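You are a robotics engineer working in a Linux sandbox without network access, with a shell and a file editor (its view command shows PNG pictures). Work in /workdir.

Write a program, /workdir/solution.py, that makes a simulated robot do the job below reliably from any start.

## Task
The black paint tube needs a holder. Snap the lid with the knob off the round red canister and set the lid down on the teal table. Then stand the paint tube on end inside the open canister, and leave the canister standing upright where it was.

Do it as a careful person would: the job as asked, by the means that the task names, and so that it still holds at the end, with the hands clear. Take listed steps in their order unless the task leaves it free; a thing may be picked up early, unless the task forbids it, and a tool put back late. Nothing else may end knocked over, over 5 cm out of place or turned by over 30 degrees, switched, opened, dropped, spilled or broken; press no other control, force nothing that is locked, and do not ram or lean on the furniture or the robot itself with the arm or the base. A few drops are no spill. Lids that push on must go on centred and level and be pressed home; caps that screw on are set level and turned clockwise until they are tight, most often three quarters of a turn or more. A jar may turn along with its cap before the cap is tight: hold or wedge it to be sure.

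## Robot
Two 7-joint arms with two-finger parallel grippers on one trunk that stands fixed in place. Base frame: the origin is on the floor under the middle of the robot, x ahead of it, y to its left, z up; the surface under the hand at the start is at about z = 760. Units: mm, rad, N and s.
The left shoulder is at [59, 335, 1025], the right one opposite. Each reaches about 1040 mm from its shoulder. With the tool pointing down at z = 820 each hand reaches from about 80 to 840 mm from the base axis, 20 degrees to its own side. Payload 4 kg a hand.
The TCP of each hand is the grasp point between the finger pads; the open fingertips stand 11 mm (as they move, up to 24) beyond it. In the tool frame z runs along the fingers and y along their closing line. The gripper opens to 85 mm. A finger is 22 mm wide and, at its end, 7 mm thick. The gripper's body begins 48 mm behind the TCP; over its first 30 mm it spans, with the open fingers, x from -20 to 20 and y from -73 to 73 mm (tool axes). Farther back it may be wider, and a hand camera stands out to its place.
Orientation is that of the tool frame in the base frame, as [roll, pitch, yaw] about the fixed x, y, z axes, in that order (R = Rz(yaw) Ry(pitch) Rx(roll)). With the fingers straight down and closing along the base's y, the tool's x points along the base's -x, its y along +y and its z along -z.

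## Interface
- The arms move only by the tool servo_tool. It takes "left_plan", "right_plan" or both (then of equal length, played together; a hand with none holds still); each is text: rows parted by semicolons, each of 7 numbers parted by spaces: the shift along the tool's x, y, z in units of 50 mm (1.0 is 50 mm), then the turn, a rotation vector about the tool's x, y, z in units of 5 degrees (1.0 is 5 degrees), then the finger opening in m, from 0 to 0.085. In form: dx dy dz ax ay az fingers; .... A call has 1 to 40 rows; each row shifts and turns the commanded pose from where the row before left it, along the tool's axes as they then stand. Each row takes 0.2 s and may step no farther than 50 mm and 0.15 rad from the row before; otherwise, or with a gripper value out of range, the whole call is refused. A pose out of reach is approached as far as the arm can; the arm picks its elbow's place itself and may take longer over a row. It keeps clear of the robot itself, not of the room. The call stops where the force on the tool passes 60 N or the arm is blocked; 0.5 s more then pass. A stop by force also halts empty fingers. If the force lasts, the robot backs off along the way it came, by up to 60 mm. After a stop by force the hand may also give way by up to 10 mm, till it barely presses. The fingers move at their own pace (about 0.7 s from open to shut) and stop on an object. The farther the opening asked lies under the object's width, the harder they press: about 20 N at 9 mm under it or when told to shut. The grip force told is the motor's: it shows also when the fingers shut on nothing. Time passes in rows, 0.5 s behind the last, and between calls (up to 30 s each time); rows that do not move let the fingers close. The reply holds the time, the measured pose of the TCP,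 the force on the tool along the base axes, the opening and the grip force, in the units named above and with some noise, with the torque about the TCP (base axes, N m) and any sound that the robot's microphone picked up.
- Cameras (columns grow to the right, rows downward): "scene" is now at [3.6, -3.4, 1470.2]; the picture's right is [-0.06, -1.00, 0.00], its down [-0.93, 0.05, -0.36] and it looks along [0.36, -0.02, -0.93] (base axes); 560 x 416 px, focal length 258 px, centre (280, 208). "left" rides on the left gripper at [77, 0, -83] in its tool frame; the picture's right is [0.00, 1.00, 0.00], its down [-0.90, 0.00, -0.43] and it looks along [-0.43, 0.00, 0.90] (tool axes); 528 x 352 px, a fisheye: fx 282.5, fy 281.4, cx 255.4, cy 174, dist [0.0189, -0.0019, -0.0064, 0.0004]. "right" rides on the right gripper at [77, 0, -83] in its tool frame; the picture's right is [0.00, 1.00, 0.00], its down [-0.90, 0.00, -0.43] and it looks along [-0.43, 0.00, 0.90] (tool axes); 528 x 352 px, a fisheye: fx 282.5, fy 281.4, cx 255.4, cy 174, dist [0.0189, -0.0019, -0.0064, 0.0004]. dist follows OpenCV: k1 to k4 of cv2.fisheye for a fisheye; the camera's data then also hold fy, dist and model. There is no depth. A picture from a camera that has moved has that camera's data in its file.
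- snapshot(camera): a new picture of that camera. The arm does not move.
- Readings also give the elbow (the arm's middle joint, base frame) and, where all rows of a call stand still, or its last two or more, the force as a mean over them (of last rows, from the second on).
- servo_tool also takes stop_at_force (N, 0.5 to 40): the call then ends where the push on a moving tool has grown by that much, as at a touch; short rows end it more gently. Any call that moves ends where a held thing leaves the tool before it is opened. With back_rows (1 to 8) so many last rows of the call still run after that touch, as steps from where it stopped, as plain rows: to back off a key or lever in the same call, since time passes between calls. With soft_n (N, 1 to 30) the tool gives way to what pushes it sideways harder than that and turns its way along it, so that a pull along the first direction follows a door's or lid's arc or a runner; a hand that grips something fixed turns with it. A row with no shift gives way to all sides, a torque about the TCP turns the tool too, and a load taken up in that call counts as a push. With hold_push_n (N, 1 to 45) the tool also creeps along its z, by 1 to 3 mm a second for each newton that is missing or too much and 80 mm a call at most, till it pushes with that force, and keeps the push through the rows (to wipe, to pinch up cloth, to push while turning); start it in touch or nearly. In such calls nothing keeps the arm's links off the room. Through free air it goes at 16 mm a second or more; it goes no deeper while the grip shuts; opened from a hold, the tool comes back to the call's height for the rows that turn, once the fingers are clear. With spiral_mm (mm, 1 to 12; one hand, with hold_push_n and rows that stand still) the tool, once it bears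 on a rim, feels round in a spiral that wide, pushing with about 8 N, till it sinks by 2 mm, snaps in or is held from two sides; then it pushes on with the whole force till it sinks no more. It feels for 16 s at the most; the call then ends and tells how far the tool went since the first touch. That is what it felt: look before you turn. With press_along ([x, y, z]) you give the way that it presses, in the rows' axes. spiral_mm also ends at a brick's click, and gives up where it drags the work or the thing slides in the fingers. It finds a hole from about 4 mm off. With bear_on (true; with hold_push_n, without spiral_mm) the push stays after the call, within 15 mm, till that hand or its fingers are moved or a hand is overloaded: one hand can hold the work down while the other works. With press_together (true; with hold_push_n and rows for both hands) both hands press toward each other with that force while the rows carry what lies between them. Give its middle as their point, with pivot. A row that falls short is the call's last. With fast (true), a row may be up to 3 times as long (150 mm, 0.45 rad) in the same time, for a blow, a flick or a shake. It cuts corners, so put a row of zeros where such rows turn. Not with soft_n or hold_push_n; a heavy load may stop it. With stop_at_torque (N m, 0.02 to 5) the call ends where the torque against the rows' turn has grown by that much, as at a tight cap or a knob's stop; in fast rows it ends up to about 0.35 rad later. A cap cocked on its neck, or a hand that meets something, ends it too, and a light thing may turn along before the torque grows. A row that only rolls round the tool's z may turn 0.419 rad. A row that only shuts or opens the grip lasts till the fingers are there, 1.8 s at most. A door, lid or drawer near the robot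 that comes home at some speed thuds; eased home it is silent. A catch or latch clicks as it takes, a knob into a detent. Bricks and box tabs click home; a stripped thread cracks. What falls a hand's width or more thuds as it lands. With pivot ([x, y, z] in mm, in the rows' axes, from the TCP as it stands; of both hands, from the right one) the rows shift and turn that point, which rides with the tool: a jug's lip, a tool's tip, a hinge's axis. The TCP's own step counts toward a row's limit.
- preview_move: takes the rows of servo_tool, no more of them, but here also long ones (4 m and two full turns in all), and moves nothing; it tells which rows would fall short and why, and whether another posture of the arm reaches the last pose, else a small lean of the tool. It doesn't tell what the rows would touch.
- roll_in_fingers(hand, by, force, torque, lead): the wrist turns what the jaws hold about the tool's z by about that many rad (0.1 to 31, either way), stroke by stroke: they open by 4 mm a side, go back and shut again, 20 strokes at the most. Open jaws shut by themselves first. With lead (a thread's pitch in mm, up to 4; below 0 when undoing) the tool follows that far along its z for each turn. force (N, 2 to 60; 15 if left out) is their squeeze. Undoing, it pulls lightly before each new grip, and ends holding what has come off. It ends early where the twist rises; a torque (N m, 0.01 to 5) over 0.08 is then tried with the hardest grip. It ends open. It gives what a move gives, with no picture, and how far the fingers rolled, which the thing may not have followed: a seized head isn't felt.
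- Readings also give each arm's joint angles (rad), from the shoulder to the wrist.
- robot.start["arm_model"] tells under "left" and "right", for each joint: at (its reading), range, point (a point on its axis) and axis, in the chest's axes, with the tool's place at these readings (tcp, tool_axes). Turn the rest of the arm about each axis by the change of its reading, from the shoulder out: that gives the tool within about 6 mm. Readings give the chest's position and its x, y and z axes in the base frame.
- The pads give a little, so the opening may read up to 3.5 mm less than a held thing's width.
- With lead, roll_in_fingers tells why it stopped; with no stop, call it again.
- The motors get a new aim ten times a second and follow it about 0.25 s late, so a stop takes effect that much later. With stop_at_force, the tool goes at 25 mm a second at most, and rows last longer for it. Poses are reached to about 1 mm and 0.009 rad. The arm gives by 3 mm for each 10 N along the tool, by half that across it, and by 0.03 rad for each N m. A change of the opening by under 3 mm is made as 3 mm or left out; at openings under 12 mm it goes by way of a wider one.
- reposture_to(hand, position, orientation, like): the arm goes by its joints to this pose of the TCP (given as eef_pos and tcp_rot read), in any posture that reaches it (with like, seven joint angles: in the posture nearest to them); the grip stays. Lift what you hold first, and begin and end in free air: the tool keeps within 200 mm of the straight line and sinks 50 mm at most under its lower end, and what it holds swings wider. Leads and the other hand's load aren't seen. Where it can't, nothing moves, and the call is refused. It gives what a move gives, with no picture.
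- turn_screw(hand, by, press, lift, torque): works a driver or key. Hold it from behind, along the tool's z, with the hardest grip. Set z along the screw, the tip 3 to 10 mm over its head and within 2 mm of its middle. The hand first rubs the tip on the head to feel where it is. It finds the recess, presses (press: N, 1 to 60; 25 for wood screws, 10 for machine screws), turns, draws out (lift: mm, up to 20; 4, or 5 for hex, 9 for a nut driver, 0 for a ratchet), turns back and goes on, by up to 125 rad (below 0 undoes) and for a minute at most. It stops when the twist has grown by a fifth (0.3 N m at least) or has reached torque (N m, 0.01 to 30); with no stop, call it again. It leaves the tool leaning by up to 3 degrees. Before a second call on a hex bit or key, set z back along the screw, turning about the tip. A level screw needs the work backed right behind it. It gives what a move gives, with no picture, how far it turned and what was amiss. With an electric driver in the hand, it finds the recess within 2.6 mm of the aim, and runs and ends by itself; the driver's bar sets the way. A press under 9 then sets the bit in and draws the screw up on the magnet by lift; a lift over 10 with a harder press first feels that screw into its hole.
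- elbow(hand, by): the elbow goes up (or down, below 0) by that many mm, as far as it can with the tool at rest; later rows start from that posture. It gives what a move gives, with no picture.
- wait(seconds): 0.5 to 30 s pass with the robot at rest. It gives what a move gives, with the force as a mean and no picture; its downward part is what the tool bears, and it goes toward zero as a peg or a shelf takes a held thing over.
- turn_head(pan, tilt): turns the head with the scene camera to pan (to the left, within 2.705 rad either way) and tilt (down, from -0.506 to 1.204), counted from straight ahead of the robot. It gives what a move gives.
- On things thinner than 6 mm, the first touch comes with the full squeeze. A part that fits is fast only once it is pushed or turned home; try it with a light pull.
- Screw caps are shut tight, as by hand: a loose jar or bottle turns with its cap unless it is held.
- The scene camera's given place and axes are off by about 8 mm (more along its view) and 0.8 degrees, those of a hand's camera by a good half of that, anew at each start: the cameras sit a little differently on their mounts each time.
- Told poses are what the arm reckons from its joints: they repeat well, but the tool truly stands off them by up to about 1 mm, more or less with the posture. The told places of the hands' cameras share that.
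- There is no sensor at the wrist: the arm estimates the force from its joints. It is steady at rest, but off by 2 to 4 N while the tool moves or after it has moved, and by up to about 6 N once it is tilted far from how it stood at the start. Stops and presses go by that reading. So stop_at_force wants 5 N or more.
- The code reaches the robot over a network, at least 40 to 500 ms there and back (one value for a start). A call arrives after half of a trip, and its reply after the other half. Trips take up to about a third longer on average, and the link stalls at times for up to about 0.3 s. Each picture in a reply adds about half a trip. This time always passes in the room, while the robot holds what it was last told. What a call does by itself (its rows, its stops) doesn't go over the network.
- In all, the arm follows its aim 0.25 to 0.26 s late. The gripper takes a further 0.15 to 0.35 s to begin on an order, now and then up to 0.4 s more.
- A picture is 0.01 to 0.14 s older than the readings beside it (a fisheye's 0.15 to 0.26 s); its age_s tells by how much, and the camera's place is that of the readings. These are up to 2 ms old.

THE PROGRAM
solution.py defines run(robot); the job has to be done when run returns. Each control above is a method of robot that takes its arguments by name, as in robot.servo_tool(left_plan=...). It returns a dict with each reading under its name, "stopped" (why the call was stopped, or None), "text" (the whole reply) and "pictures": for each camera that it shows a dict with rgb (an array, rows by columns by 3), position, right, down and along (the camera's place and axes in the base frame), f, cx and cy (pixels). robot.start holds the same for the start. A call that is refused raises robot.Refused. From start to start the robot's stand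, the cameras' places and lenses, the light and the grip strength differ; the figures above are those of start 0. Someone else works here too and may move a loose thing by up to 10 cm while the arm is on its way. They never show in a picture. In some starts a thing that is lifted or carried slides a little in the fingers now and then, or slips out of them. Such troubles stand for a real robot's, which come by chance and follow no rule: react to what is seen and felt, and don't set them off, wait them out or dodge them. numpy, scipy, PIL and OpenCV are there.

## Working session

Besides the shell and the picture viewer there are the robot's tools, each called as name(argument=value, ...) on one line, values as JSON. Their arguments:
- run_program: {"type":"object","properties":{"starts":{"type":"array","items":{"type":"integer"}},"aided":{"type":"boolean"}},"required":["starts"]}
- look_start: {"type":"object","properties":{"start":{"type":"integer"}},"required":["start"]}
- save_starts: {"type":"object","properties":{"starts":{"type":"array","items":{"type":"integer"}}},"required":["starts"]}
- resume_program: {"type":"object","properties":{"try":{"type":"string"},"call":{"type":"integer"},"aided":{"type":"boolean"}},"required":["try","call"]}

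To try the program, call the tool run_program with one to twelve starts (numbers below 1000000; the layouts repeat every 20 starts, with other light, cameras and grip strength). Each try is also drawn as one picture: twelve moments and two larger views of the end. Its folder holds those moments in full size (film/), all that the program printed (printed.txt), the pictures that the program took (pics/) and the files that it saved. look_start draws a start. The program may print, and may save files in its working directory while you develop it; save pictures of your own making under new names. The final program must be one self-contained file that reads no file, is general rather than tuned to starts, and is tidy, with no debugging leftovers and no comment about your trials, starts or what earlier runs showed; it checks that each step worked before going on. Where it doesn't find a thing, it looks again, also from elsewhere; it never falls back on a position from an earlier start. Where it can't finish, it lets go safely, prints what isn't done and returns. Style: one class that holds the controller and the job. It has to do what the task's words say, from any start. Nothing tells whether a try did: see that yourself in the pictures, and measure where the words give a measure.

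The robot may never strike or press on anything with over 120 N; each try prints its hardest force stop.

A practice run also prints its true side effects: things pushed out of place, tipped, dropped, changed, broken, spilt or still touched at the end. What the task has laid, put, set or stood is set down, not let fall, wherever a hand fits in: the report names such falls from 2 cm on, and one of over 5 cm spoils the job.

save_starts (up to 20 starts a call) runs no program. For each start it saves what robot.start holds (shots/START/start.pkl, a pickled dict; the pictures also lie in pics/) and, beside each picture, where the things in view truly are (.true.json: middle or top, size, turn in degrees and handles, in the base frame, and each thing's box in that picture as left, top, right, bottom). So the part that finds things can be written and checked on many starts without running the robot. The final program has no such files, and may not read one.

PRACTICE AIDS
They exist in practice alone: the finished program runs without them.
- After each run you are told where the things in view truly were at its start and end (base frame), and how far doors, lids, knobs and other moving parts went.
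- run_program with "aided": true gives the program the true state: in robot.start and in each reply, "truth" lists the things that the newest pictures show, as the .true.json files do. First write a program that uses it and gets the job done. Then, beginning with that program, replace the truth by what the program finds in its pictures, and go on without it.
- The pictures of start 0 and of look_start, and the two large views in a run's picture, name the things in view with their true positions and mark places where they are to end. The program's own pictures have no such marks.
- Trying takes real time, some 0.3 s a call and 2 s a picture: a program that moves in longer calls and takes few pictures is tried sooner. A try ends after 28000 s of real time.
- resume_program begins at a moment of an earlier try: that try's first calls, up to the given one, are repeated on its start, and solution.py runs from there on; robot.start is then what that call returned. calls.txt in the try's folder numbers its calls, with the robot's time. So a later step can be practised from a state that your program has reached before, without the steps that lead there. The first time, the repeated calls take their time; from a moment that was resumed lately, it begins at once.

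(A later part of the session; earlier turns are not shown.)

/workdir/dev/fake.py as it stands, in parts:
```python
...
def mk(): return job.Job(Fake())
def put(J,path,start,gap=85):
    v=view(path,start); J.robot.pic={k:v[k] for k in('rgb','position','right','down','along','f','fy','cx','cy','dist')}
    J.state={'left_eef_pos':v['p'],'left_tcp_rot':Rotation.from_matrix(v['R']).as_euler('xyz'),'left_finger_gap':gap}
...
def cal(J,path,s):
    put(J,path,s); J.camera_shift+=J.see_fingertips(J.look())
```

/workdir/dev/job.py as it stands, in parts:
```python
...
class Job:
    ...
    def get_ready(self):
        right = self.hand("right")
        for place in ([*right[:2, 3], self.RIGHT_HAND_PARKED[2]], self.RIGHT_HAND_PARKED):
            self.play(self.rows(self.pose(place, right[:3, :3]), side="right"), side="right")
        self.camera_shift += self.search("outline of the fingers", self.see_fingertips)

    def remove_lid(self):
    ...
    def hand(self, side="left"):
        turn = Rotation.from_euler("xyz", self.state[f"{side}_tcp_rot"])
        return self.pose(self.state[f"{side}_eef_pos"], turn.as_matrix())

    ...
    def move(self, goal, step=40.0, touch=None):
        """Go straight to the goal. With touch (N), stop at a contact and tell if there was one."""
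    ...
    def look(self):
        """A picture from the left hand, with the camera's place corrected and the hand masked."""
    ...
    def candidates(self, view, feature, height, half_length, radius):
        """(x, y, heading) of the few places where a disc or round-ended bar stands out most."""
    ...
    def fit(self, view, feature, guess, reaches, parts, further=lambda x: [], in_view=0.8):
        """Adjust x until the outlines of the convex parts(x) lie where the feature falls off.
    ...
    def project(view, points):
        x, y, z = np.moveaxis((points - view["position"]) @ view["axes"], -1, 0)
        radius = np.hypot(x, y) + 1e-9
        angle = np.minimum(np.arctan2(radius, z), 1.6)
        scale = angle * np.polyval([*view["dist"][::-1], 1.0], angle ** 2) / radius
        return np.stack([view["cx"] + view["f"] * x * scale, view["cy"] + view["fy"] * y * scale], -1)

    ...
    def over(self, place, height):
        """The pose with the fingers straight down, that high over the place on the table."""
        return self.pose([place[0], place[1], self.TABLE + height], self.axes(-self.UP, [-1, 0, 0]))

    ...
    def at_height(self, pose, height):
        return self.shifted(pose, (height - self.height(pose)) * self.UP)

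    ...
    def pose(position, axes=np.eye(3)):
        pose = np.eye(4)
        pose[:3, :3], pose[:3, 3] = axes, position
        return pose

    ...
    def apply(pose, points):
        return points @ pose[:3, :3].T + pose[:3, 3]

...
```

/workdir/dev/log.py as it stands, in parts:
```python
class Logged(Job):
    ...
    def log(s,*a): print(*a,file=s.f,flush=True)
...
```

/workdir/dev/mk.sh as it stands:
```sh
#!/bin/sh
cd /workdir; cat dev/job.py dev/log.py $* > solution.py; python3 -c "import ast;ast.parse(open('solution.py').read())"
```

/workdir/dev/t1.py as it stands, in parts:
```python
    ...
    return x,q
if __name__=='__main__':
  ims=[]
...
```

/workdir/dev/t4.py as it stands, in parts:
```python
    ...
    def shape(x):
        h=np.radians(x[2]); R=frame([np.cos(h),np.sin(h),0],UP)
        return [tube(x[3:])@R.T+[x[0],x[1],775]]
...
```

View /workdir/v/a.png

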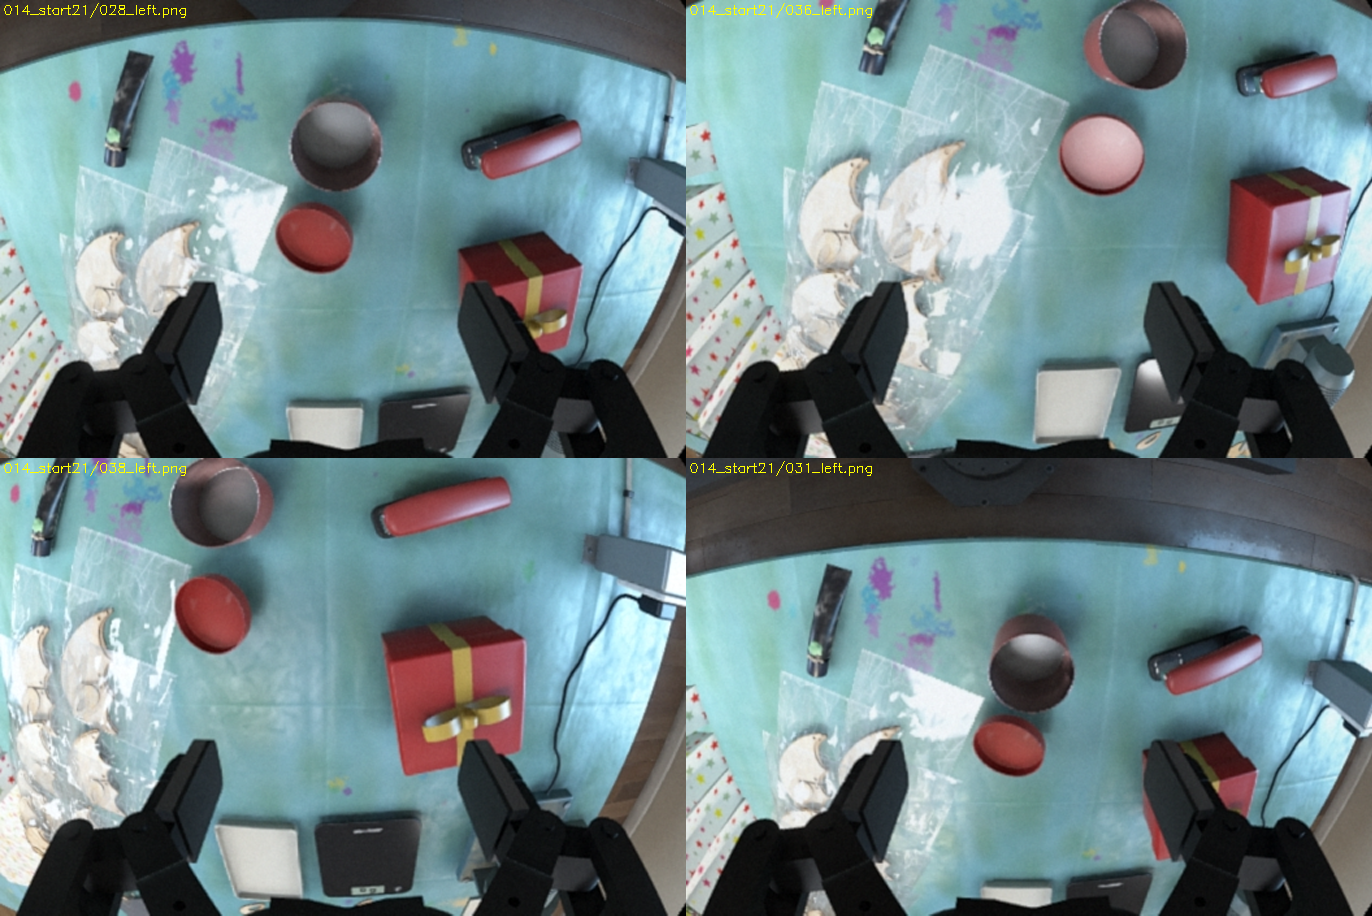

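```bash
cd /workdir && cat > dev/lidcarry.py <<'E'
import glob,re,sys,numpy as np
num=lambda s:[float(x) for x in re.findall(r'-?\d+\.?\d*',s)]
for d in sorted(glob.glob('runs/0*_start*')):
    if int(d[5:8])<int(sys.argv[1]): continue
    try: L=open(d+'/log.txt').read().split('\n')
    except: continue
    out=[];hand=None;gap=None
    for l in L:
        m=re.match(r't=(\S+) \w+ \[(.*?)\].*gap (\S+)',l)
        if m: hand=np.array(num(m[2]));gap=float(m[3])
        elif 'TRUE lid' in l and hand is not None and gap<25:
            v=num(l); r=np.array(v[:3])-hand; out.append('(%.0f %.0f %.0f t%.0f y%.0f g%.1f)'%(*r,v[3],v[4],gap))
    print(d[5:],' '.join(out[:6]))
E
python3 dev/lidcarry.py 12
```

```text
012_start13 (-0 0 -30 t0 y90 g21.1) (0 0 -30 t0 y90 g20.3) (-0 -0 -30 t0 y90 g20.3) (-0 0 -30 t0 y90 g20.3) (-1 0 -30 t0 y90 g20.3)
013_start13 (-0 1 -30 t0 y90 g20.8) (0 -0 -30 t0 y90 g20.3) (-0 -0 -30 t1 y90 g20.3) (0 0 -30 t0 y90 g20.3) (0 -0 -31 t0 y90 g21.1) (0 -0 -31 t0 y90 g20.8)
013_start14 (1 -0 -31 t0 y90 g20.5) (-0 -0 -32 t0 y90 g20.5) (1 -0 -31 t0 y90 g20.5) (0 -0 -31 t0 y90 g20.5)
013_start15 (1 1 -30 t0 y90 g20.5) (2 1 -30 t0 y90 g20.5) (2 1 -30 t0 y90 g20.5) (1 1 -31 t0 y89 g20.5) (1 1 -31 t0 y90 g20.5) (1 1 -30 t0 y90 g20.5)
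013_start16 (0 0 -30 t0 y90 g20.4) (0 0 -31 t0 y90 g20.4) (0 0 -30 t0 y90 g20.4) (1 0 -30 t0 y90 g20.4) (0 -0 -30 t0 y90 g20.4) (-1 0 -30 t0 y90 g20.4)
013_start17 (-0 1 -30 t0 y90 g20.5) (-0 1 -30 t0 y90 g20.5) (-1 1 -30 t0 y90 g20.5) (-1 -0 -30 t1 y90 g20.5) (-1 0 -30 t0 y90 g20.5) (-1 0 -30 t0 y90 g20.5)
013_start18 (0 0 -43 t0 y90 g17.2) (0 0 -43 t0 y90 g17.2) (0 0 -43 t1 y90 g16.8) (4 -24 -105 t1 y90 g0.0) (4 -26 -188 t0 y90 g0.0) (0 0 -43 t0 y90 g17.2)
013_start19 (-0 1 -31 t0 y90 g20.5) (0 -0 -30 t4 y90 g20.5) (-31 45 -126 t147 y-19 g0.0) (-31 36 -188 t142 y-11 g0.0)
014_start13 (1 -0 -30 t0 y90 g20.3) (1 0 -30 t0 y90 g20.3) (1 -0 -30 t0 y90 g20.3) (2 0 -30 t0 y90 g20.3)
014_start15 (1 0 -30 t0 y90 g20.5) (2 0 -30 t0 y90 g20.5) (2 0 -30 t0 y90 g20.5) (1 1 -31 t0 y90 g20.5) (1 1 -30 t0 y90 g20.5)
014_start18 (0 0 -30 t0 y90 g20.4) (0 0 -30 t0 y90 g20.4) (-0 -0 -30 t0 y90 g20.4) (-0 -0 -30 t0 y90 g20.4) (0 -0 -30 t0 y90 g20.4)
014_start19 (-0 0 -30 t0 y90 g20.5) (-0 0 -30 t0 y90 g20.5) (-1 1 -30 t0 y90 g20.5) (-0 -0 -30 t0 y90 g20.5) (0 0 -30 t0 y89 g20.5)
014_start20 (-2 1 -30 t0 y90 g20.4) (-1 0 -30 t0 y90 g20.4) (-1 1 -30 t0 y90 g20.4) (-1 0 -30 t0 y90 g20.4)
014_start21 (0 0 -29 t0 y90 g20.4) (0 -2 -30 t7 y90 g20.9) (-1 -41 -112 t167 y-56 g0.0) (-0 -53 -188 t164 y-19 g0.0)
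014_start22 (1 0 -31 t0 y90 g20.5) (1 -0 -31 t0 y90 g20.5) (0 1 -31 t0 y90 g20.5) (1 -0 -31 t0 y90 g20.5)
014_start23 (-0 -0 -30 t0 y90 g20.4) (-1 -0 -30 t0 y90 g20.4) (-0 -1 -30 t0 y90 g20.4) (-0 -1 -29 t3 y90 g20.4) (-0 -0 -29 t0 y90 g20.4)
014_start24 (0 -0 -30 t0 y90 g20.3) (0 0 -31 t0 y90 g20.3) (1 -1 -31 t0 y90 g20.3) (0 -0 -31 t0 y90 g20.3) (0 0 -30 t0 y90 g20.3)
014_start25 (-0 0 -31 t0 y90 g20.5) (0 -1 -31 t0 y90 g20.5) (0 0 -30 t0 y90 g20.5) (0 0 -31 t0 y90 g20.5)
014_start26 (-1 -0 -30 t0 y90 g20.3) (-0 0 -30 t0 y90 g20.3) (-0 -1 -30 t0 y90 g20.3) (-1 -0 -29 t0 y91 g20.3) (0 -1 -29 t0 y90 g20.3)
014_start27 (1 -1 -30 t0 y90 g20.3) (0 -0 -31 t0 y90 g20.3) (0 -0 -31 t0 y90 g20.3) (1 0 -31 t0 y90 g20.3) (1 -0 -30 t0 y90 g20.3)
```

```bash
cd /workdir && sed -n 14,26p runs/014_start21/calls.txt | cut -c1-220; cat > dev/x1.py <<'E'
class X(Logged):
    def set_lid_down(s, spot):
        clear = s.KNOB_GRIP + 98
        s.move(s.at_height(s.hand(), clear), step=8)
        start = s.hand()[:2, 3]
        for k in range(16):
            s.move(s.over(start + (spot - start) * min(1,(k+1)/8), clear), step=25)
            s.log('   force',s.state['left_force'],s.state['left_grip_force'])
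        raise SystemExit
    def run(s):
        s.get_ready()
        try: s.remove_lid()
        except (SystemExit,RuntimeError) as e: print(e)
def run(robot): X(robot).run()
E
sh dev/mk.sh dev/x1.py
```

```text
14 16.6 s snapshot
15 18.2 s servo_tool
16 19.8 s servo_tool
17 21.4 s servo_tool
18 22.6 s servo_tool
19 23.8 s wait
20 24.9 s servo_tool
21 25.9 s servo_tool
22 27.9 s servo_tool
23 29.3 s reposture_to
24 29.4 s snapshot
25 30.9 s reposture_to
26 30.9 s snapshot
```

run_program(starts=[21,19], aided=true)

```text
start 21: the program ran to its end; ended at 33 s after 32 calls; force stops 0; side effects: oval tin/cap is still touched; picture: runs/015_start21/film.png
truly, at the start (base frame, mm): canister middle [420.0, 110.0, 800.0], turned 90.0 degrees; paint tube middle [379.0, -140.0, 775.0], turned 160.0 degrees; box lid middle [620.0, 350.0, 857.0], turned 102.0 degrees; stapler arm middle [419.0, 331.0, 801.0], turned to -0.0 degrees (shut 0.0, open 9.0); lid middle [420.0, 110.0, 848.0], turned 90.0 degrees; stapler middle [420.0, 330.0, 776.0], turned 110.0 degrees; gift box middle [620.0, 350.0, 808.0], turned 102.0 degrees; disc sander plug middle [482.0, 600.0, 845.0], turned 90.0 degrees; craft kit in cellophane middle [585.0, -81.0, 765.0], turned 66.0 degrees; craft kit in cellophane middle [604.0, -208.0, 768.0], turned 68.0 degrees
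truly, at the end (base frame, mm): canister middle [420.0, 110.0, 800.0], turned 90.0 degrees; paint tube middle [379.0, -140.0, 775.0], turned 160.0 degrees; oval tin top [420.0, 110.0, 764.0], turned 90.0 degrees; lid middle [593.0, 164.0, 879.0], turned 90.0 degrees; box lid middle [620.0, 350.0, 857.0], turned 102.0 degrees; gift box middle [620.0, 350.0, 808.0], turned 102.0 degrees; stapler arm middle [419.0, 331.0, 801.0], turned to -0.0 degrees (shut 0.0, open 9.0); stapler middle [420.0, 330.0, 776.0], turned 110.0 degrees; craft kit in cellophane middle [585.0, -81.0, 765.0], turned 66.0 degrees; paper gift bag middle [512.0, -514.0, 874.0]; paper gift bag middle [608.0, -506.0, 874.0]; craft kit in cellophane middle [741.0, -127.0, 771.0], turned 66.0 degrees; paper gift bag middle [534.0, -647.0, 874.0]; kitchen scale middle [970.0, 280.0, 769.0], turned 94.0 degrees; weighing tray middle [990.0, 95.0, 770.0], turned -180.0 degrees; craft kit in cellophane middle [604.0, -208.0, 768.0], turned 68.0 degrees
truly, parts that move: stapler arm turns from 0 (shut) to 9 (open) degrees: -0 at the start, -0 to -0 on the way, -0 at the end

start 19: the program ran to its end; ended at 35 s after 32 calls; force stops 0; side effects: oval tin/cap is still touched; picture: runs/015_start19/film.png
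truly, at the start (base frame, mm): canister middle [320.0, 110.0, 800.0], turned 90.0 degrees; paint tube middle [279.0, -140.0, 775.0], turned 160.0 degrees; lid middle [320.0, 110.0, 848.0], turned 90.0 degrees; box lid middle [520.0, 350.0, 857.0], turned 102.0 degrees; stapler arm middle [320.0, 331.0, 801.0], turned to -0.0 degrees (shut 0.0, open 9.0); craft kit in cellophane middle [485.0, -81.0, 765.0], turned 66.0 degrees; gift box middle [520.0, 350.0, 808.0], turned 102.0 degrees; craft kit in cellophane middle [504.0, -208.0, 768.0], turned 68.0 degrees; stapler middle [320.0, 330.0, 776.0], turned 110.0 degrees; craft kit in cellophane middle [641.0, -127.0, 771.0], turned 66.0 degrees; craft kit in cellophane middle [627.0, -270.0, 773.0], turned 75.0 degrees
truly, at the end (base frame, mm): canister middle [319.0, 109.0, 800.0], turned 90.0 degrees; paint tube middle [279.0, -140.0, 775.0], turned 160.0 degrees; oval tin top [319.0, 109.0, 764.0], turned 90.0 degrees; lid middle [495.0, 160.0, 880.0], turned 90.0 degrees; box lid middle [520.0, 350.0, 857.0], turned 102.0 degrees; gift box middle [520.0, 350.0, 808.0], turned 102.0 degrees; stapler arm middle [320.0, 331.0, 801.0], turned to -0.0 degrees (shut 0.0, open 9.0); stapler middle [320.0, 330.0, 776.0], turned 110.0 degrees; craft kit in cellophane middle [485.0, -81.0, 765.0], turned 66.0 degrees; paper gift bag middle [411.0, -514.0, 874.0]; paper gift bag middle [508.0, -507.0, 874.0]; paper gift bag middle [434.0, -648.0, 874.0]; paper gift bag middle [587.0, -509.0, 874.0]; paper gift bag middle [508.0, -640.0, 874.0]; craft kit in cellophane middle [641.0, -127.0, 771.0], turned 66.0 degrees; kitchen scale middle [870.0, 280.0, 769.0], turned 94.0 degrees
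truly, parts that move: stapler arm turns from 0 (shut) to 9 (open) degrees: -0 at the start, -0 to -0 on the way, -0 at the end
```

```bash
cd /workdir && for s in 21 19; do sed -n '19,$p' runs/015_start$s/log.txt | sed 's/ q \[[^]]*\]//; s/\[[^]]*-1.0\]//' | cut -c1-120 | tr -s ' ' | paste -sd' ' | sed 's/t=/\nt=/g'; done
```

```text
t=14.5 play [418.5 110. 913.1] gap 50.4  
t=16.7 play [419.5 109.6 877.9] gap 50.4   look 5 cal [ 0.9 -4. -3.7] 
t=18.7 play [419.5 109.9 878.3] gap 20.4  
t=20.1 play [419.4 109.8 909.9] gap 20.4 ['heard: pop']  TRUE lid [420. 110. 880. 0. 90.] 
t=20.9 play [441.1 116.9 908.9] gap 20.4   TRUE lid [441. 117. 879. 0. 90.]  force 22.2 
t=21.7 play [462.6 122.7 910.4] gap 20.4   TRUE lid [463. 123. 880. 0. 90.]  force [1.3, -0.6, -1.3] 22.1 
t=22.5 play [484.5 130.7 910.5] gap 20.4   TRUE lid [485. 131. 880. 0. 90.]  force [-0.5, -0.8, -1.7] 21.6 
t=23.2 play [505.5 136.5 909.5] gap 20.4   TRUE lid [506. 136. 879. 1. 90.]  force [-0.2, 0.0, -3.7] 21.8 
t=24.1 play [526.8 144. 910.1] gap 20.4   TRUE lid [527. 144. 880. 0. 90.]  force [-1.6, -1.8, -1.3] 21.7 
t=24.9 play [549.1 150.6 910.3] gap 20.4   TRUE lid [549. 151. 880. 0. 90.]  force [-0.9, -0.5, -0.9] 21.8 
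t=25.6 play [570.5 157.6 909.9] gap 20.4   TRUE lid [571. 158. 880. 0. 90.]  force [-1.9, -0.9, -3.0] 22.0 
t=26.4 play [592.1 163.6 909. ] gap 20.4   TRUE lid [592. 164. 879. 0. 90.]  force [-0.1, -0.4, -0.4] 21.9 
t=27.2 play [591.9 163.6 911.3] gap 20.4   TRUE lid [592. 164. 881. 0. 90.]  force [-0.8, 0.9, -0.6] 21.5 
t=28.0 play [591.5 164.8 909.8] gap 20.4   TRUE lid [592. 165. 880. 0. 90.]  force [-1.1, -0.5, -0.9] 21.9 
t=28.8 play [592.7 162.6 909.8] gap 20.4   TRUE lid [593. 163. 880. 0. 90.]  force [-2.7, 0.5, -1.6] 22.1 
t=29.6 play [591.2 165.1 910.7] gap 20.4   TRUE lid [592. 165. 880. 0. 90.]  force [-0.8, 0.5, 0.3] 21.8 
t=30.4 play [592.6 163.9 909.4] gap 20.4   TRUE lid [593. 164. 879. 0. 90.]  force [-1.5, -1.8, -0.9] 21.7 
t=31.2 play [592.4 163.6 910.4] gap 20.4   TRUE lid [593. 164. 880. 0. 90.]  force [-0.8, -1.7, -1.2] 21.1 
t=32.0 play [591.5 164.4 910. ] gap 20.4   TRUE lid [592. 165. 880. 0. 90.]  force [0.7, 0.0, -0.4] 21.4 
t=32.9 play [592.7 163.7 910.2] gap 20.4   TRUE lid [593. 164. 880. 0. 90.]  force [-0.5, 0.0, -0.9] 22.0

t=14.8 play [320.6 109.8 913.3] gap 50.4  
t=17.0 play [320.6 109. 877.8] gap 50.4   look 5 cal [ 1.7 -2.4 -5.1] 
t=18.9 play [320.7 109. 877.9] gap 20.5 ['heard: pop']  TRUE canister [320. 109. 800. 0. 90.]  TRUE lid [320. 109. 848. 0. 90.] 
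t=20.6 play [320.2 108.6 910.4] gap 20.5   TRUE canister [319. 109. 800. 0. 90.]  TRUE lid [320. 109. 880. 0. 90.] 
t=21.5 play [343. 115.1 909.9] gap 20.5   TRUE lid [342. 116. 880. 0. 90.]  force [0.4, 0.8, -1.4] 24.3 
t=22.3 play [363.8 121.1 909.8] gap 20.5   TRUE lid [363. 121. 880. 0. 90.]  force [-0.1, -0.1, -0.7] 23.2 
t=23.2 play [385.7 128. 910.1] gap 20.5   TRUE lid [385. 128. 880. 0. 90.]  force [1.1, -0.6, -2.0] 24.0 
t=24.0 play [408.4 134.8 909.5] gap 20.5   TRUE lid [408. 135. 879. 0. 90.]  force [0.2, -0.5, -0.8] 24.0 
t=24.9 play [430.3 140.6 911. ] gap 20.5   TRUE lid [430. 141. 881. 0. 90.]  force [0.3, -0.1, -0.8] 23.4 
t=25.8 play [451.5 147.1 910. ] gap 20.5   TRUE lid [451. 147. 880. 0. 90.]  force [0.2, 0.2, -0.7] 23.4 
t=26.6 play [474.1 153.1 909.7] gap 20.5   TRUE lid [473. 153. 880. 0. 90.]  force [0.1, 0.1, -2.9] 23.8 
t=27.5 play [495.6 160.4 910. ] gap 20.5   TRUE lid [495. 160. 880. 0. 90.]  force [0.6, 0.9, -0.7] 23.8 
t=28.4 play [497. 159.4 910.2] gap 20.5   TRUE lid [496. 160. 880. 0. 90.]  force [1.0, 1.0, -1.4] 23.9 
t=29.2 play [495.9 160.7 910.2] gap 20.5   TRUE lid [495. 161. 880. 0. 90.]  force [0.4, 1.0, -1.1] 23.8 
t=30.1 play [495.8 159.6 910.2] gap 20.5   TRUE lid [495. 160. 880. 0. 90.]  force [0.2, 1.2, -1.1] 23.5 
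t=30.9 play [495.8 160.6 909.5] gap 20.5   TRUE lid [495. 161. 880. 0. 90.]  force [-0.1, 1.3, -1.1] 24.6 
t=31.9 play [496.1 159.1 909.5] gap 20.5   TRUE lid [495. 160. 879. 0. 90.]  force [-0.8, 1.0, -0.9] 23.4 
t=32.8 play [496.1 161. 910.9] gap 20.5   TRUE lid [495. 161. 881. 0. 90.]  force [0.6, 0.6, -1.5] 24.3 
t=33.7 play [495.8 159.6 909.8] gap 20.5   TRUE lid [495. 160. 880. 0. 90.]  force [0.0, 0.6, -0.8] 24.1 
t=34.5 play [495.9 159.9 910.1] gap 20.5   force [0.6, 0.8, -0.7] 23.6
```

```bash
cd /workdir && cat > dev/x1.py <<'E'
class X(Logged):
    def set_lid_down(s, spot):
        clear = s.KNOB_GRIP + 98
        s.move(s.at_height(s.hand(), clear), step=8)
        start = s.hand()[:2, 3]
        for k in range(24):
            s.move(s.over(start + (spot - start) * (1 if k%2==0 else 0.55), clear), step=25)
        raise SystemExit
    def run(s):
        s.get_ready()
        try: s.remove_lid()
        except (SystemExit,RuntimeError) as e: print(e)
def run(robot): X(robot).run()
E
sh dev/mk.sh dev/x1.py; sed -i 's/out\[:6\]/out[:int(sys.argv[2])]/' dev/lidcarry.py
```

```text
(no output)
```

run_program(starts=[21,19,22,23,24], aided=true)

```text
start 21: the program ran to its end; ended at 32 s after 25 calls; force stops 0; side effects: none; picture: runs/016_start21/film.png
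truly, at the start (base frame, mm): canister middle [420.0, 110.0, 800.0], turned 90.0 degrees; paint tube middle [379.0, -140.0, 775.0], turned 160.0 degrees; box lid middle [620.0, 350.0, 857.0], turned 102.0 degrees; stapler arm middle [419.0, 331.0, 801.0], turned to -0.0 degrees (shut 0.0, open 9.0); lid middle [420.0, 110.0, 848.0], turned 90.0 degrees; stapler middle [420.0, 330.0, 776.0], turned 110.0 degrees; gift box middle [620.0, 350.0, 808.0], turned 102.0 degrees; disc sander plug middle [482.0, 600.0, 845.0], turned 90.0 degrees; craft kit in cellophane middle [585.0, -81.0, 765.0], turned 66.0 degrees; craft kit in cellophane middle [604.0, -208.0, 768.0], turned 68.0 degrees
truly, at the end (base frame, mm): canister middle [420.0, 110.0, 800.0], turned 90.0 degrees; paint tube middle [379.0, -140.0, 775.0], turned 160.0 degrees; oval tin top [420.0, 110.0, 764.0], turned 90.0 degrees; lid middle [502.0, 181.0, 782.0], turned -93.0 degrees; box lid middle [620.0, 350.0, 857.0], turned 102.0 degrees; stapler arm middle [419.0, 331.0, 801.0], turned to -0.0 degrees (shut 0.0, open 9.0); gift box middle [620.0, 350.0, 808.0], turned 102.0 degrees; stapler middle [420.0, 330.0, 776.0], turned 110.0 degrees; craft kit in cellophane middle [585.0, -81.0, 765.0], turned 66.0 degrees; paper gift bag middle [512.0, -514.0, 874.0]; paper gift bag middle [608.0, -506.0, 874.0]; paper gift bag middle [534.0, -647.0, 874.0]; craft kit in cellophane middle [604.0, -208.0, 768.0], turned 68.0 degrees; craft kit in cellophane middle [741.0, -127.0, 771.0], turned 66.0 degrees; paper gift bag middle [608.0, -639.0, 874.0]
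truly, parts that move: stapler arm turns from 0 (shut) to 9 (open) degrees: -0 at the start, -0 to -0 on the way, -0 at the end
what the hand held has slipped out

start 19: the program ran to its end; ended at 25 s after 19 calls; force stops 0; side effects: none; picture: runs/016_start19/film.png
truly, at the start (base frame, mm): canister middle [320.0, 110.0, 800.0], turned 90.0 degrees; paint tube middle [279.0, -140.0, 775.0], turned 160.0 degrees; lid middle [320.0, 110.0, 848.0], turned 90.0 degrees; box lid middle [520.0, 350.0, 857.0], turned 102.0 degrees; stapler arm middle [320.0, 331.0, 801.0], turned to -0.0 degrees (shut 0.0, open 9.0); craft kit in cellophane middle [485.0, -81.0, 765.0], turned 66.0 degrees; gift box middle [520.0, 350.0, 808.0], turned 102.0 degrees; craft kit in cellophane middle [504.0, -208.0, 768.0], turned 68.0 degrees; stapler middle [320.0, 330.0, 776.0], turned 110.0 degrees; craft kit in cellophane middle [641.0, -127.0, 771.0], turned 66.0 degrees; craft kit in cellophane middle [627.0, -270.0, 773.0], turned 75.0 degrees
truly, at the end (base frame, mm): canister middle [320.0, 110.0, 800.0], turned 90.0 degrees; paint tube middle [279.0, -140.0, 775.0], turned 160.0 degrees; oval tin top [320.0, 110.0, 764.0], turned 90.0 degrees; lid middle [396.0, 193.0, 782.0], turned 101.0 degrees; stapler arm middle [320.0, 331.0, 801.0], turned to -0.0 degrees (shut 0.0, open 9.0); box lid middle [520.0, 350.0, 857.0], turned 102.0 degrees; gift box middle [520.0, 350.0, 808.0], turned 102.0 degrees; stapler middle [320.0, 330.0, 776.0], turned 110.0 degrees; craft kit in cellophane middle [485.0, -81.0, 765.0], turned 66.0 degrees; paper gift bag middle [411.0, -514.0, 874.0]; paper gift bag middle [508.0, -507.0, 874.0]; paper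 gift bag middle [434.0, -648.0, 874.0]; paper gift bag middle [587.0, -509.0, 874.0]; paper gift bag middle [508.0, -640.0, 874.0]; craft kit in cellophane middle [504.0, -208.0, 768.0], turned 68.0 degrees; craft kit in cellophane middle [641.0, -127.0, 771.0], turned 66.0 degrees
truly, parts that move: stapler arm turns from 0 (shut) to 9 (open) degrees: -0 at the start, -0 to -0 on the way, -0 at the end
what the hand held has slipped out

start 22: the program ran to its end; ended at 57 s after 40 calls; force stops 0; side effects: oval tin/cap is still touched; picture: runs/016_start22/film.png
truly, at the start (base frame, mm): canister middle [370.0, 110.0, 800.0], turned 90.0 degrees; paint tube middle [329.0, -140.0, 775.0], turned 160.0 degrees; box lid middle [570.0, 350.0, 857.0], turned 102.0 degrees; stapler arm middle [370.0, 331.0, 801.0], turned to -0.0 degrees (shut 0.0, open 9.0); gift box middle [570.0, 350.0, 808.0], turned 102.0 degrees; lid middle [370.0, 110.0, 848.0], turned 90.0 degrees; stapler middle [370.0, 330.0, 776.0], turned 110.0 degrees; disc sander plug middle [432.0, 600.0, 845.0], turned 90.0 degrees; craft kit in cellophane middle [535.0, -81.0, 765.0], turned 66.0 degrees; craft kit in cellophane middle [554.0, -208.0, 768.0], turned 68.0 degrees; disc sander cord middle [593.0, 572.0, 768.0]
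truly, at the end (base frame, mm): canister middle [370.0, 109.0, 800.0], turned 90.0 degrees; paint tube middle [329.0, -140.0, 775.0], turned 160.0 degrees; oval tin top [370.0, 109.0, 764.0], turned 90.0 degrees; lid middle [465.0, 140.0, 880.0], turned 90.0 degrees; stapler arm middle [370.0, 331.0, 801.0], turned to -0.0 degrees (shut 0.0, open 9.0); box lid middle [570.0, 350.0, 857.0], turned 102.0 degrees; gift box middle [570.0, 350.0, 808.0], turned 102.0 degrees; stapler middle [370.0, 330.0, 776.0], turned 110.0 degrees; craft kit in cellophane middle [535.0, -81.0, 765.0], turned 66.0 degrees; paper gift bag middle [461.0, -514.0, 874.0]; paper gift bag middle [558.0, -507.0, 874.0]; paper gift bag middle [484.0, -648.0, 874.0]; craft kit in cellophane middle [554.0, -208.0, 768.0], turned 68.0 degrees; paper gift bag middle [558.0, -640.0, 874.0]; paper gift bag middle [637.0, -509.0, 874.0]; craft kit in cellophane middle [691.0, -127.0, 771.0], turned 66.0 degrees
truly, parts that move: stapler arm turns from 0 (shut) to 9 (open) degrees: -0 at the start, -0 to -0 on the way, -0 at the end

start 23: the program ran to its end; ended at 53 s after 33 calls; force stops 0; side effects: none; picture: runs/016_start23/film.png
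truly, at the start (base frame, mm): canister middle [320.0, 110.0, 800.0], turned 90.0 degrees; paint tube middle [279.0, -140.0, 775.0], turned 160.0 degrees; box lid middle [520.0, 350.0, 857.0], turned 102.0 degrees; gift box middle [520.0, 350.0, 808.0], turned 102.0 degrees; craft kit in cellophane middle [485.0, -81.0, 765.0], turned 66.0 degrees; stapler arm middle [320.0, 331.0, 801.0], turned to -0.0 degrees (shut 0.0, open 9.0); lid middle [320.0, 110.0, 848.0], turned 90.0 degrees; craft kit in cellophane middle [504.0, -208.0, 768.0], turned 68.0 degrees; stapler middle [320.0, 330.0, 776.0], turned 110.0 degrees; craft kit in cellophane middle [641.0, -127.0, 771.0], turned 66.0 degrees; disc sander plug middle [382.0, 600.0, 845.0], turned 90.0 degrees; craft kit in cellophane middle [627.0, -270.0, 773.0], turned 75.0 degrees; disc sander cord middle [543.0, 572.0, 768.0]; paper gift bag middle [508.0, -507.0, 874.0]
truly, at the end (base frame, mm): canister middle [320.0, 109.0, 800.0], turned 90.0 degrees; paint tube middle [279.0, -140.0, 775.0], turned 160.0 degrees; oval tin top [320.0, 109.0, 764.0], turned 90.0 degrees; lid middle [415.0, 89.0, 782.0], turned 80.0 degrees; stapler arm middle [320.0, 331.0, 801.0], turned to -0.0 degrees (shut 0.0, open 9.0); box lid middle [520.0, 350.0, 857.0], turned 102.0 degrees; gift box middle [520.0, 350.0, 808.0], turned 102.0 degrees; stapler middle [320.0, 330.0, 776.0], turned 110.0 degrees; craft kit in cellophane middle [485.0, -83.0, 765.0], turned 67.0 degrees; paper gift bag middle [411.0, -514.0, 874.0]; paper gift bag middle [508.0, -507.0, 874.0]; paper gift bag middle [434.0, -648.0, 874.0]; paper gift bag middle [587.0, -509.0, 874.0]; paper gift bag middle [508.0, -640.0, 874.0]; craft kit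 in cellophane middle [504.0, -208.0, 768.0], turned 68.0 degrees; craft kit in cellophane middle [641.0, -127.0, 771.0], turned 66.0 degrees
truly, parts that move: stapler arm turns from 0 (shut) to 9 (open) degrees: -0 at the start, -0 to -0 on the way, -0 at the end
what the hand held has slipped out

start 24: the program ran to its end; ended at 51 s after 40 calls; force stops 0; side effects: oval tin/cap is still touched; picture: runs/016_start24/film.png
truly, at the start (base frame, mm): canister middle [370.0, 60.0, 800.0], turned 90.0 degrees; paint tube middle [329.0, -190.0, 775.0], turned 160.0 degrees; lid middle [370.0, 60.0, 848.0], turned 90.0 degrees; box lid middle [570.0, 300.0, 857.0], turned 102.0 degrees; stapler arm middle [369.0, 281.0, 801.0], turned to -0.0 degrees (shut 0.0, open 9.0); stapler middle [370.0, 280.0, 776.0], turned 110.0 degrees; gift box middle [570.0, 300.0, 808.0], turned 102.0 degrees; craft kit in cellophane middle [535.0, -131.0, 765.0], turned 66.0 degrees; craft kit in cellophane middle [554.0, -258.0, 768.0], turned 68.0 degrees; paper gift bag middle [462.0, -564.0, 874.0]; disc sander plug middle [432.0, 550.0, 845.0], turned 90.0 degrees
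truly, at the end (base frame, mm): canister middle [370.0, 59.0, 800.0], turned 90.0 degrees; paint tube middle [329.0, -190.0, 775.0], turned 160.0 degrees; oval tin top [370.0, 59.0, 764.0], turned 90.0 degrees; lid middle [466.0, 86.0, 882.0], turned 90.0 degrees; stapler arm middle [369.0, 281.0, 801.0], turned to -0.0 degrees (shut 0.0, open 9.0); box lid middle [570.0, 300.0, 857.0], turned 102.0 degrees; gift box middle [570.0, 300.0, 808.0], turned 102.0 degrees; stapler middle [370.0, 280.0, 776.0], turned 110.0 degrees; craft kit in cellophane middle [535.0, -131.0, 765.0], turned 66.0 degrees; paper gift bag middle [462.0, -564.0, 874.0]; paper gift bag middle [558.0, -556.0, 874.0]; craft kit in cellophane middle [554.0, -258.0, 768.0], turned 68.0 degrees; paper gift bag middle [484.0, -697.0, 874.0]; craft kit in cellophane middle [691.0, -177.0, 771.0], turned 66.0 degrees; paper gift bag middle [637.0, -558.0, 874.0]; paper gift bag middle [558.0, -689.0, 874.0]
truly, parts that move: stapler arm turns from 0 (shut) to 9 (open) degrees: -0 at the start, -0 to -0 on the way, -0 at the end
```

```bash
cd /workdir && python3 dev/lidcarry.py 16 30 | sed 's/ y90//g; s/-0 /0 /g'
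```

```text
016_start19 (0 1 -31 t0 g20.5) (0 -1 -30 t2 g20.5) (-18 55 -128 t0 y101 g0.0)
016_start21 (0 0 -30 t0 g20.4) (1 2 -29 t4 g20.9) (0 1 -29 t5 g20.9) (0 2 -30 t5 g20.9) (0 1 -30 t5 g20.9) (1 2 -30 t4 g20.9) (0 1 -30 t4 g20.9) (0 2 -30 t5 g20.9) (-16 66 -125 t153 y-84 g0.0)
016_start22 (1 0 -30 t0 g20.5) (0 0 -30 t0 g20.5) (1 1 -29 t0 g20.5) (1 0 -30 t0 g20.5) (1 0 -30 t0 g20.5) (1 0 -30 t0 y89 g20.5) (1 0 -30 t0 g20.5) (1 0 -30 t0 g20.5) (1 0 -30 t0 y89 g20.5) (1 0 -30 t0 g20.5) (1 0 -30 t0 g20.5) (1 0 -30 t1 y89 g20.5) (1 0 -30 t0 g20.5) (1 0 -30 t0 g20.5) (1 0 -30 t0 g20.5) (1 0 -30 t0 y89 g20.5) (1 0 -30 t0 g20.5) (2 0 -30 t0 g20.5) (1 0 -30 t0 g20.5) (1 0 -30 t1 y89 g20.5) (1 0 -30 t0 g20.5) (1 0 -30 t0 g20.5) (1 0 -30 t0 g20.5) (1 0 -30 t0 g20.5) (1 0 -30 t0 g20.5) (1 0 -30 t0 g20.5)
016_start23 (-1 0 -30 t0 g20.4) (0 0 -30 t0 g20.4) (0 -1 -30 t1 g20.4) (-1 0 -30 t1 g20.4) (-1 -1 -30 t0 g20.4) (-1 0 -30 t0 g20.4) (-1 0 -30 t1 g20.4) (-1 0 -30 t1 g20.4) (0 0 -30 t0 g20.4) (0 0 -30 t1 g20.4) (-1 0 -30 t0 g20.4) (0 0 -30 t1 g20.4) (-1 0 -30 t0 g20.4) (-1 0 -30 t1 g20.4) (0 0 -30 t0 g20.4) (-1 -1 -30 t1 g20.4) (-1 0 -30 t0 g20.4) (-2 -47 -128 t0 y80 g0.0)
016_start24 (0 0 -30 t0 g20.3) (0 0 -30 t0 g20.3) (0 0 -30 t0 g20.3) (0 -1 -30 t0 g20.3) (0 0 -29 t0 g20.3) (0 0 -30 t0 g20.3) (0 0 -30 t0 g20.3) (0 1 -30 t0 g20.3) (0 0 -30 t0 g20.3) (0 0 -30 t0 g20.3) (0 0 -30 t0 g20.3) (1 0 -30 t0 g20.3) (0 0 -30 t0 g20.3) (1 0 -30 t0 g20.3) (0 0 -30 t0 g20.3) (0 0 -30 t0 g20.3) (0 0 -29 t0 g20.3) (0 0 -30 t0 g20.3) (0 0 -30 t0 g20.3) (0 1 -30 t0 g20.3) (0 0 -30 t0 g20.3) (0 0 -30 t0 g20.3) (0 0 -30 t0 g20.3) (0 0 -30 t0 g20.3) (0 0 -29 t0 g20.3) (0 0 -29 t0 g20.3)
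```

```bash
cd /workdir && cat dev/fake.py; sed -n 1,60p dev/off.py; cat runs/014_start21/pics/028_left.json | head -c 900; ls runs/014_start21
```

```text
from off import *
import job,time
class Fake:
    Refused=KeyError
    def __init__(s): s.start={}
    def snapshot(s,camera): return {'pictures':{'left':s.pic}}
def mk(): return job.Job(Fake())
def put(J,path,start,gap=85):
    v=view(path,start); J.robot.pic={k:v[k] for k in('rgb','position','right','down','along','f','fy','cx','cy','dist')}
    J.state={'left_eef_pos':v['p'],'left_tcp_rot':Rotation.from_matrix(v['R']).as_euler('xyz'),'left_finger_gap':gap}
def axis_of(t):
    a=np.radians(t['yaw']); b=np.radians(t['tilt']); return a,b

def cal(J,path,s):
    put(J,path,s); J.camera_shift+=J.see_fingertips(J.look())
import numpy as np, cv2, json, pickle, glob, os, sys
sys.path.insert(0,'/workdir/dev')
from vis import *
import cam
np.set_printoptions(precision=1,suppress=True,linewidth=170)
def mount(start,h='left'):
    D=pickle.load(open(f'/workdir/shots/{start}/start.pkl','rb')); c=D['pictures'][h]
    R=Rotation.from_euler('xyz',D[h+'_tcp_rot']).as_matrix(); A=np.column_stack([c['right'],c['down'],c['along']])
    return R.T@(np.array(c['position'])-D[h+'_eef_pos']),R.T@A
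def view(path,start,h='left'):
    c=cam.load(path); c['axes']=np.column_stack([c['right'],c['down'],c['along']])
    if h!='scene':
        t,A=mount(start,h); c['R']=c['axes']@A.T; c['p']=c['position']-c['R']@t
    c['clear']=np.ones(c['rgb'].shape[:2],np.float32); c['clear'][:2]=0; c['clear'][-2:]=0; c['clear'][:,:2]=0; c['clear'][:,-2:]=0
    return c
def draw(v,d,sc=2):
    im=cv2.resize(v['rgb'][:,:,::-1],None,fx=sc,fy=sc,interpolation=cv2.INTER_CUBIC)
    if 'uv' in d:
      for u,e,k,s in zip(d['uv'],d['edge'],d['use'],d['seen']):
        if s: cv2.circle(im,tuple(np.round((u+.5)*sc-.5).astype(int).tolist()),1,(0,255,255),-1)
        if k: cv2.circle(im,tuple(np.round((e+.5)*sc-.5).astype(int).tolist()),1,(255,0,255),-1)
    return im
def truths(run):
    out={}
    pics=sorted(p for p in glob.glob(run+'/pics/*.png') if not os.path.basename(p).startswith('000'))
    for i,p in enumerate(pics):
        r=pickle.load(open(f'{run}/{i+1}.pkl','rb')); out[os.path.basename(p)]=r
    return out
def pads(gap=85):
    return [box((-9.6,9.6),(s*gap/2,s*(gap/2+7.6)),(-26,11)) for s in(-1,1)]
def blank(v,m,clouds):
    for c in clouds: cv2.fillConvexPoly(m,np.round(outline(v,c@v['R'].T+v['p'],60)[1]).astype(np.int32),0)
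def calib(v,dbg=None):
    f=darkness(v['rgb'])
    shape=lambda x:[(c-x)@v['R'].T+v['p'] for c in pads()]
    x=np.zeros(3)
    for reach in(24,12,6,3,3):
        clear=v['clear'].copy()
        blank(v,clear,[np.vstack([box((-8,16),(s*46,s*60),(2,)),box((-8,20),(s*46,s*80),(-30,))])-x for s in(-1,1)]+[box((-25,15),(-60,60),(-20,-35))-x])
        x,q,seen=fit(v,f,shape,x,reach=(reach,),least=0.2,clear=clear,dbg=dbg,count=100)
    return x,q
def hand(gap):
    tip=11+12.5*np.sqrt(max(0,1-(gap/85)**2)); g=gap/2
    return [np.vstack([box((-12,12),(s*(g-1.5),s*(g+9)),(tip+2,tip-38)),box((-12,14),(s*(g+16),),(tip-10,)),box((-12,20),(s*(g+25),),(-35,))]) for s in(-1,1)]+[box((-12,20),(s*(g+5),s*80),(tip-32,-48)) for s in(-1,1)]
_C={}
def cview(run,name,s,gap=85,h='left'):
    if (s,h) not in _C:
        _C[s,h]=calib(view(f'/workdir/shots/{s}/pics/000_{h}.png',s,h))[0] if h=='right' else calib(view(sorted(glob.glob(run+'/pics/0[0-9][1-9]_left.png'))[1],s))[0]
    v=view(f'{run}/pics/{name}',s,h); v['position']=v['position']+v['R']@_C[s,h]
    blank(v,v['clear'],hand(gap)); return v
def thing(r,n): return [t for t in r['truth'] if t['name']==n][0]
{"position": [342.3, 111.1, 1164.3], "right": [-0.0037, 1.0, -0.0012], "down": [0.9027, 0.0039, 0.4304], "along": [0.4304, 0.0005, -0.9027], "f": 282.5, "cx": 255.4, "cy": 174.0, "fy": 281.4, "dist": [0.0189, -0.0019, -0.0064, 0.0004], "model": "fisheye", "age_s": 0.245}calls.txt
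film
film.png
log.txt
pics
printed.txt
solution.py
```

```bash
cd /workdir && cat > dev/t14.py <<'E'
from fake import *
import sys
def load(run,s,first,n):
    J=mk(); P=sorted(glob.glob(f'runs/{run}/pics/*_left.png'))
    cal(J,P[1],s); V=[]
    for p in [p for p in P if int(os.path.basename(p)[:3])>=first][:n]:
        put(J,p,s); V.append(J.look())
    return J,V
def over(J,x):
    axes=Rotation.from_rotvec([*np.radians(x[2:4]),0]).as_matrix()@np.diag([1.,-1,-1])
    return J.pose([x[0],x[1],J.TABLE+22.5+x[4]]-22*axes[:,2],axes)
if __name__=='__main__':
  for run,s,first,true in(('014_start21',21,24,(535,89,783,164)),('013_start19',19,24,(464,197,782,142))):
    J,V=load(run,s,first,6); ims=[]
    for v in V:
        res=[]
        t0=time.time()
        for c in J.candidates(v,'red',30,0,38):
            if np.hypot(c[0]-true[0],c[1]-true[1])>50: continue
            for a in np.arange(0,6.28,np.pi/3):
                x,tr=J.fit(v,'red',(c[0],c[1],30*np.cos(a),30*np.sin(a),0),(12,6,3,3),lambda x:[J.apply(over(J,x),J.lid_model)],lambda x:[x[4]]*5)
                res.append((tr,x))
        res.sort(key=lambda r:-r[0])
        print(run,v['hand'][:3,3],round(time.time()-t0,2),*['%.2f %s'%(t,x) for t,x in res[:6:2]],sep=' | ')
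        if res:
            im=cv2.resize(v['rgb'][:,:,::-1],None,fx=4,fy=4,interpolation=cv2.INTER_CUBIC)
            P=J.apply(over(J,res[0][1]),J.lid_model)
            for u in J.project(v,P[:72]): cv2.circle(im,tuple(np.round((u+.5)*4-.5).astype(int).tolist()),1,(0,255,255),-1)
            c=((J.project(v,P.mean(0))+.5)*4).astype(int); im=np.pad(im,((200,200),(200,200),(0,0)))
            ims.append(im[c[1]+60:c[1]+340,c[0]+60:c[0]+340])
    cv2.imwrite(f'v/o{s}.png',np.hstack(ims))
E
python3 dev/t14.py; python3 -c "
import cv2,numpy as np
a,b=cv2.imread('v/o21.png'),cv2.imread('v/o19.png');w=max(a.shape[1],b.shape[1])
cv2.imwrite('v/a.png',np.vstack([np.pad(i,((0,0),(0,w-i.shape[1]),(0,0))) for i in(a,b)]))"
```

```text
014_start21 | [ 419.2  110.4 1080.3] | 0.21 | 1.00 [531.9  90.8  13.9   7.3  -0.3] | 1.00 [531.9  90.8  13.9   7.3  -0.3] | 1.00 [547.7  83.4 -20.7 -58.6  -0. ]
014_start21 | [ 349.4   99.9 1080. ] | 0.2 | 1.00 [531.   90.1  13.9   6.5  -0.2] | 1.00 [531.   90.1  13.9   6.5  -0.2] | 1.00 [551.3  83.2 -20.2 -71.9   0. ]
014_start21 | [ 350.2 -119.7 1079.8] | 0.2 | 0.66 [530.4  83.8  11.3  10.2   0. ] | 0.64 [530.1  83.5  11.   10.5   0.1] | 0.51 [539.4  91.3  23.2 -10.8   0. ]
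014_start21 | [ 520.6    0.5 1080.7] | 0.18 | 1.00 [534.1  89.6  15.6   8.5   0. ] | 1.00 [534.1  89.6  15.6   8.5   0. ] | 1.00 [543.9  88.    7.2 -33.9   0.1]
014_start21 | [ 519.9  220.3 1079.7] | 0.16 | 0.97 [543.   77.3 -48.8 -32.7  -0.1] | 0.97 [533.8  91.3  12.8   7.1  -0.4] | 0.97 [533.8  91.3  12.8   7.1  -0.4]
014_start21 | [ 329.9  320.2 1080. ] | 0.03
013_start19 | [ 320.7  109.1 1080.5] | 0.17 | 1.00 [460.3 195.6  34.4  -5.8  -0.1] | 1.00 [460.3 195.6  34.4  -5.8  -0.1] | 1.00 [460.3 195.6  34.4  -5.8  -0.1]
013_start19 | [ 350.4   99.6 1079.2] | 0.16 | 1.00 [461.8 196.   35.4  -5.4  -0.1] | 1.00 [461.7 195.9  35.1  -5.1  -0.1] | 1.00 [470.8 186.4 -11.1 -44.9  -0. ]
013_start19 | [ 349.7 -119.8 1080.6] | 0.19 | 1.00 [460.8 195.1  42.6  -3.4  -0. ] | 1.00 [460.7 194.9  42.   -3.2   0. ] | 1.00 [469.8 193.7  32.3 -40.9   0.1]
013_start19 | [ 520.5    1.2 1080. ] | 0.23 | 1.00 [459.1 193.1  28.3   9.4  -0.1] | 1.00 [458.9 193.   27.7  10.6  -0.1] | 1.00 [465.  190.1  16.9 -14.3  -0.1]
013_start19 | [ 519.2  219.7 1080.7] | 0.16 | 0.97 [462.8 199.3  33.9  -6.7  -0.3] | 0.97 [462.8 199.3  33.9  -6.7  -0.3] | 0.94 [461.  183.9 -41.1   1.6  -0.1]
013_start19 | [ 330.3  319.7 1080.3] | 0.16 | 0.94 [469.7 177.8 -70.6 -34.5  -0. ] | 0.94 [461.7 199.5  34.4  -8.2  -0.2] | 0.94 [461.7 199.5  34.4  -8.2  -0.2]
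```

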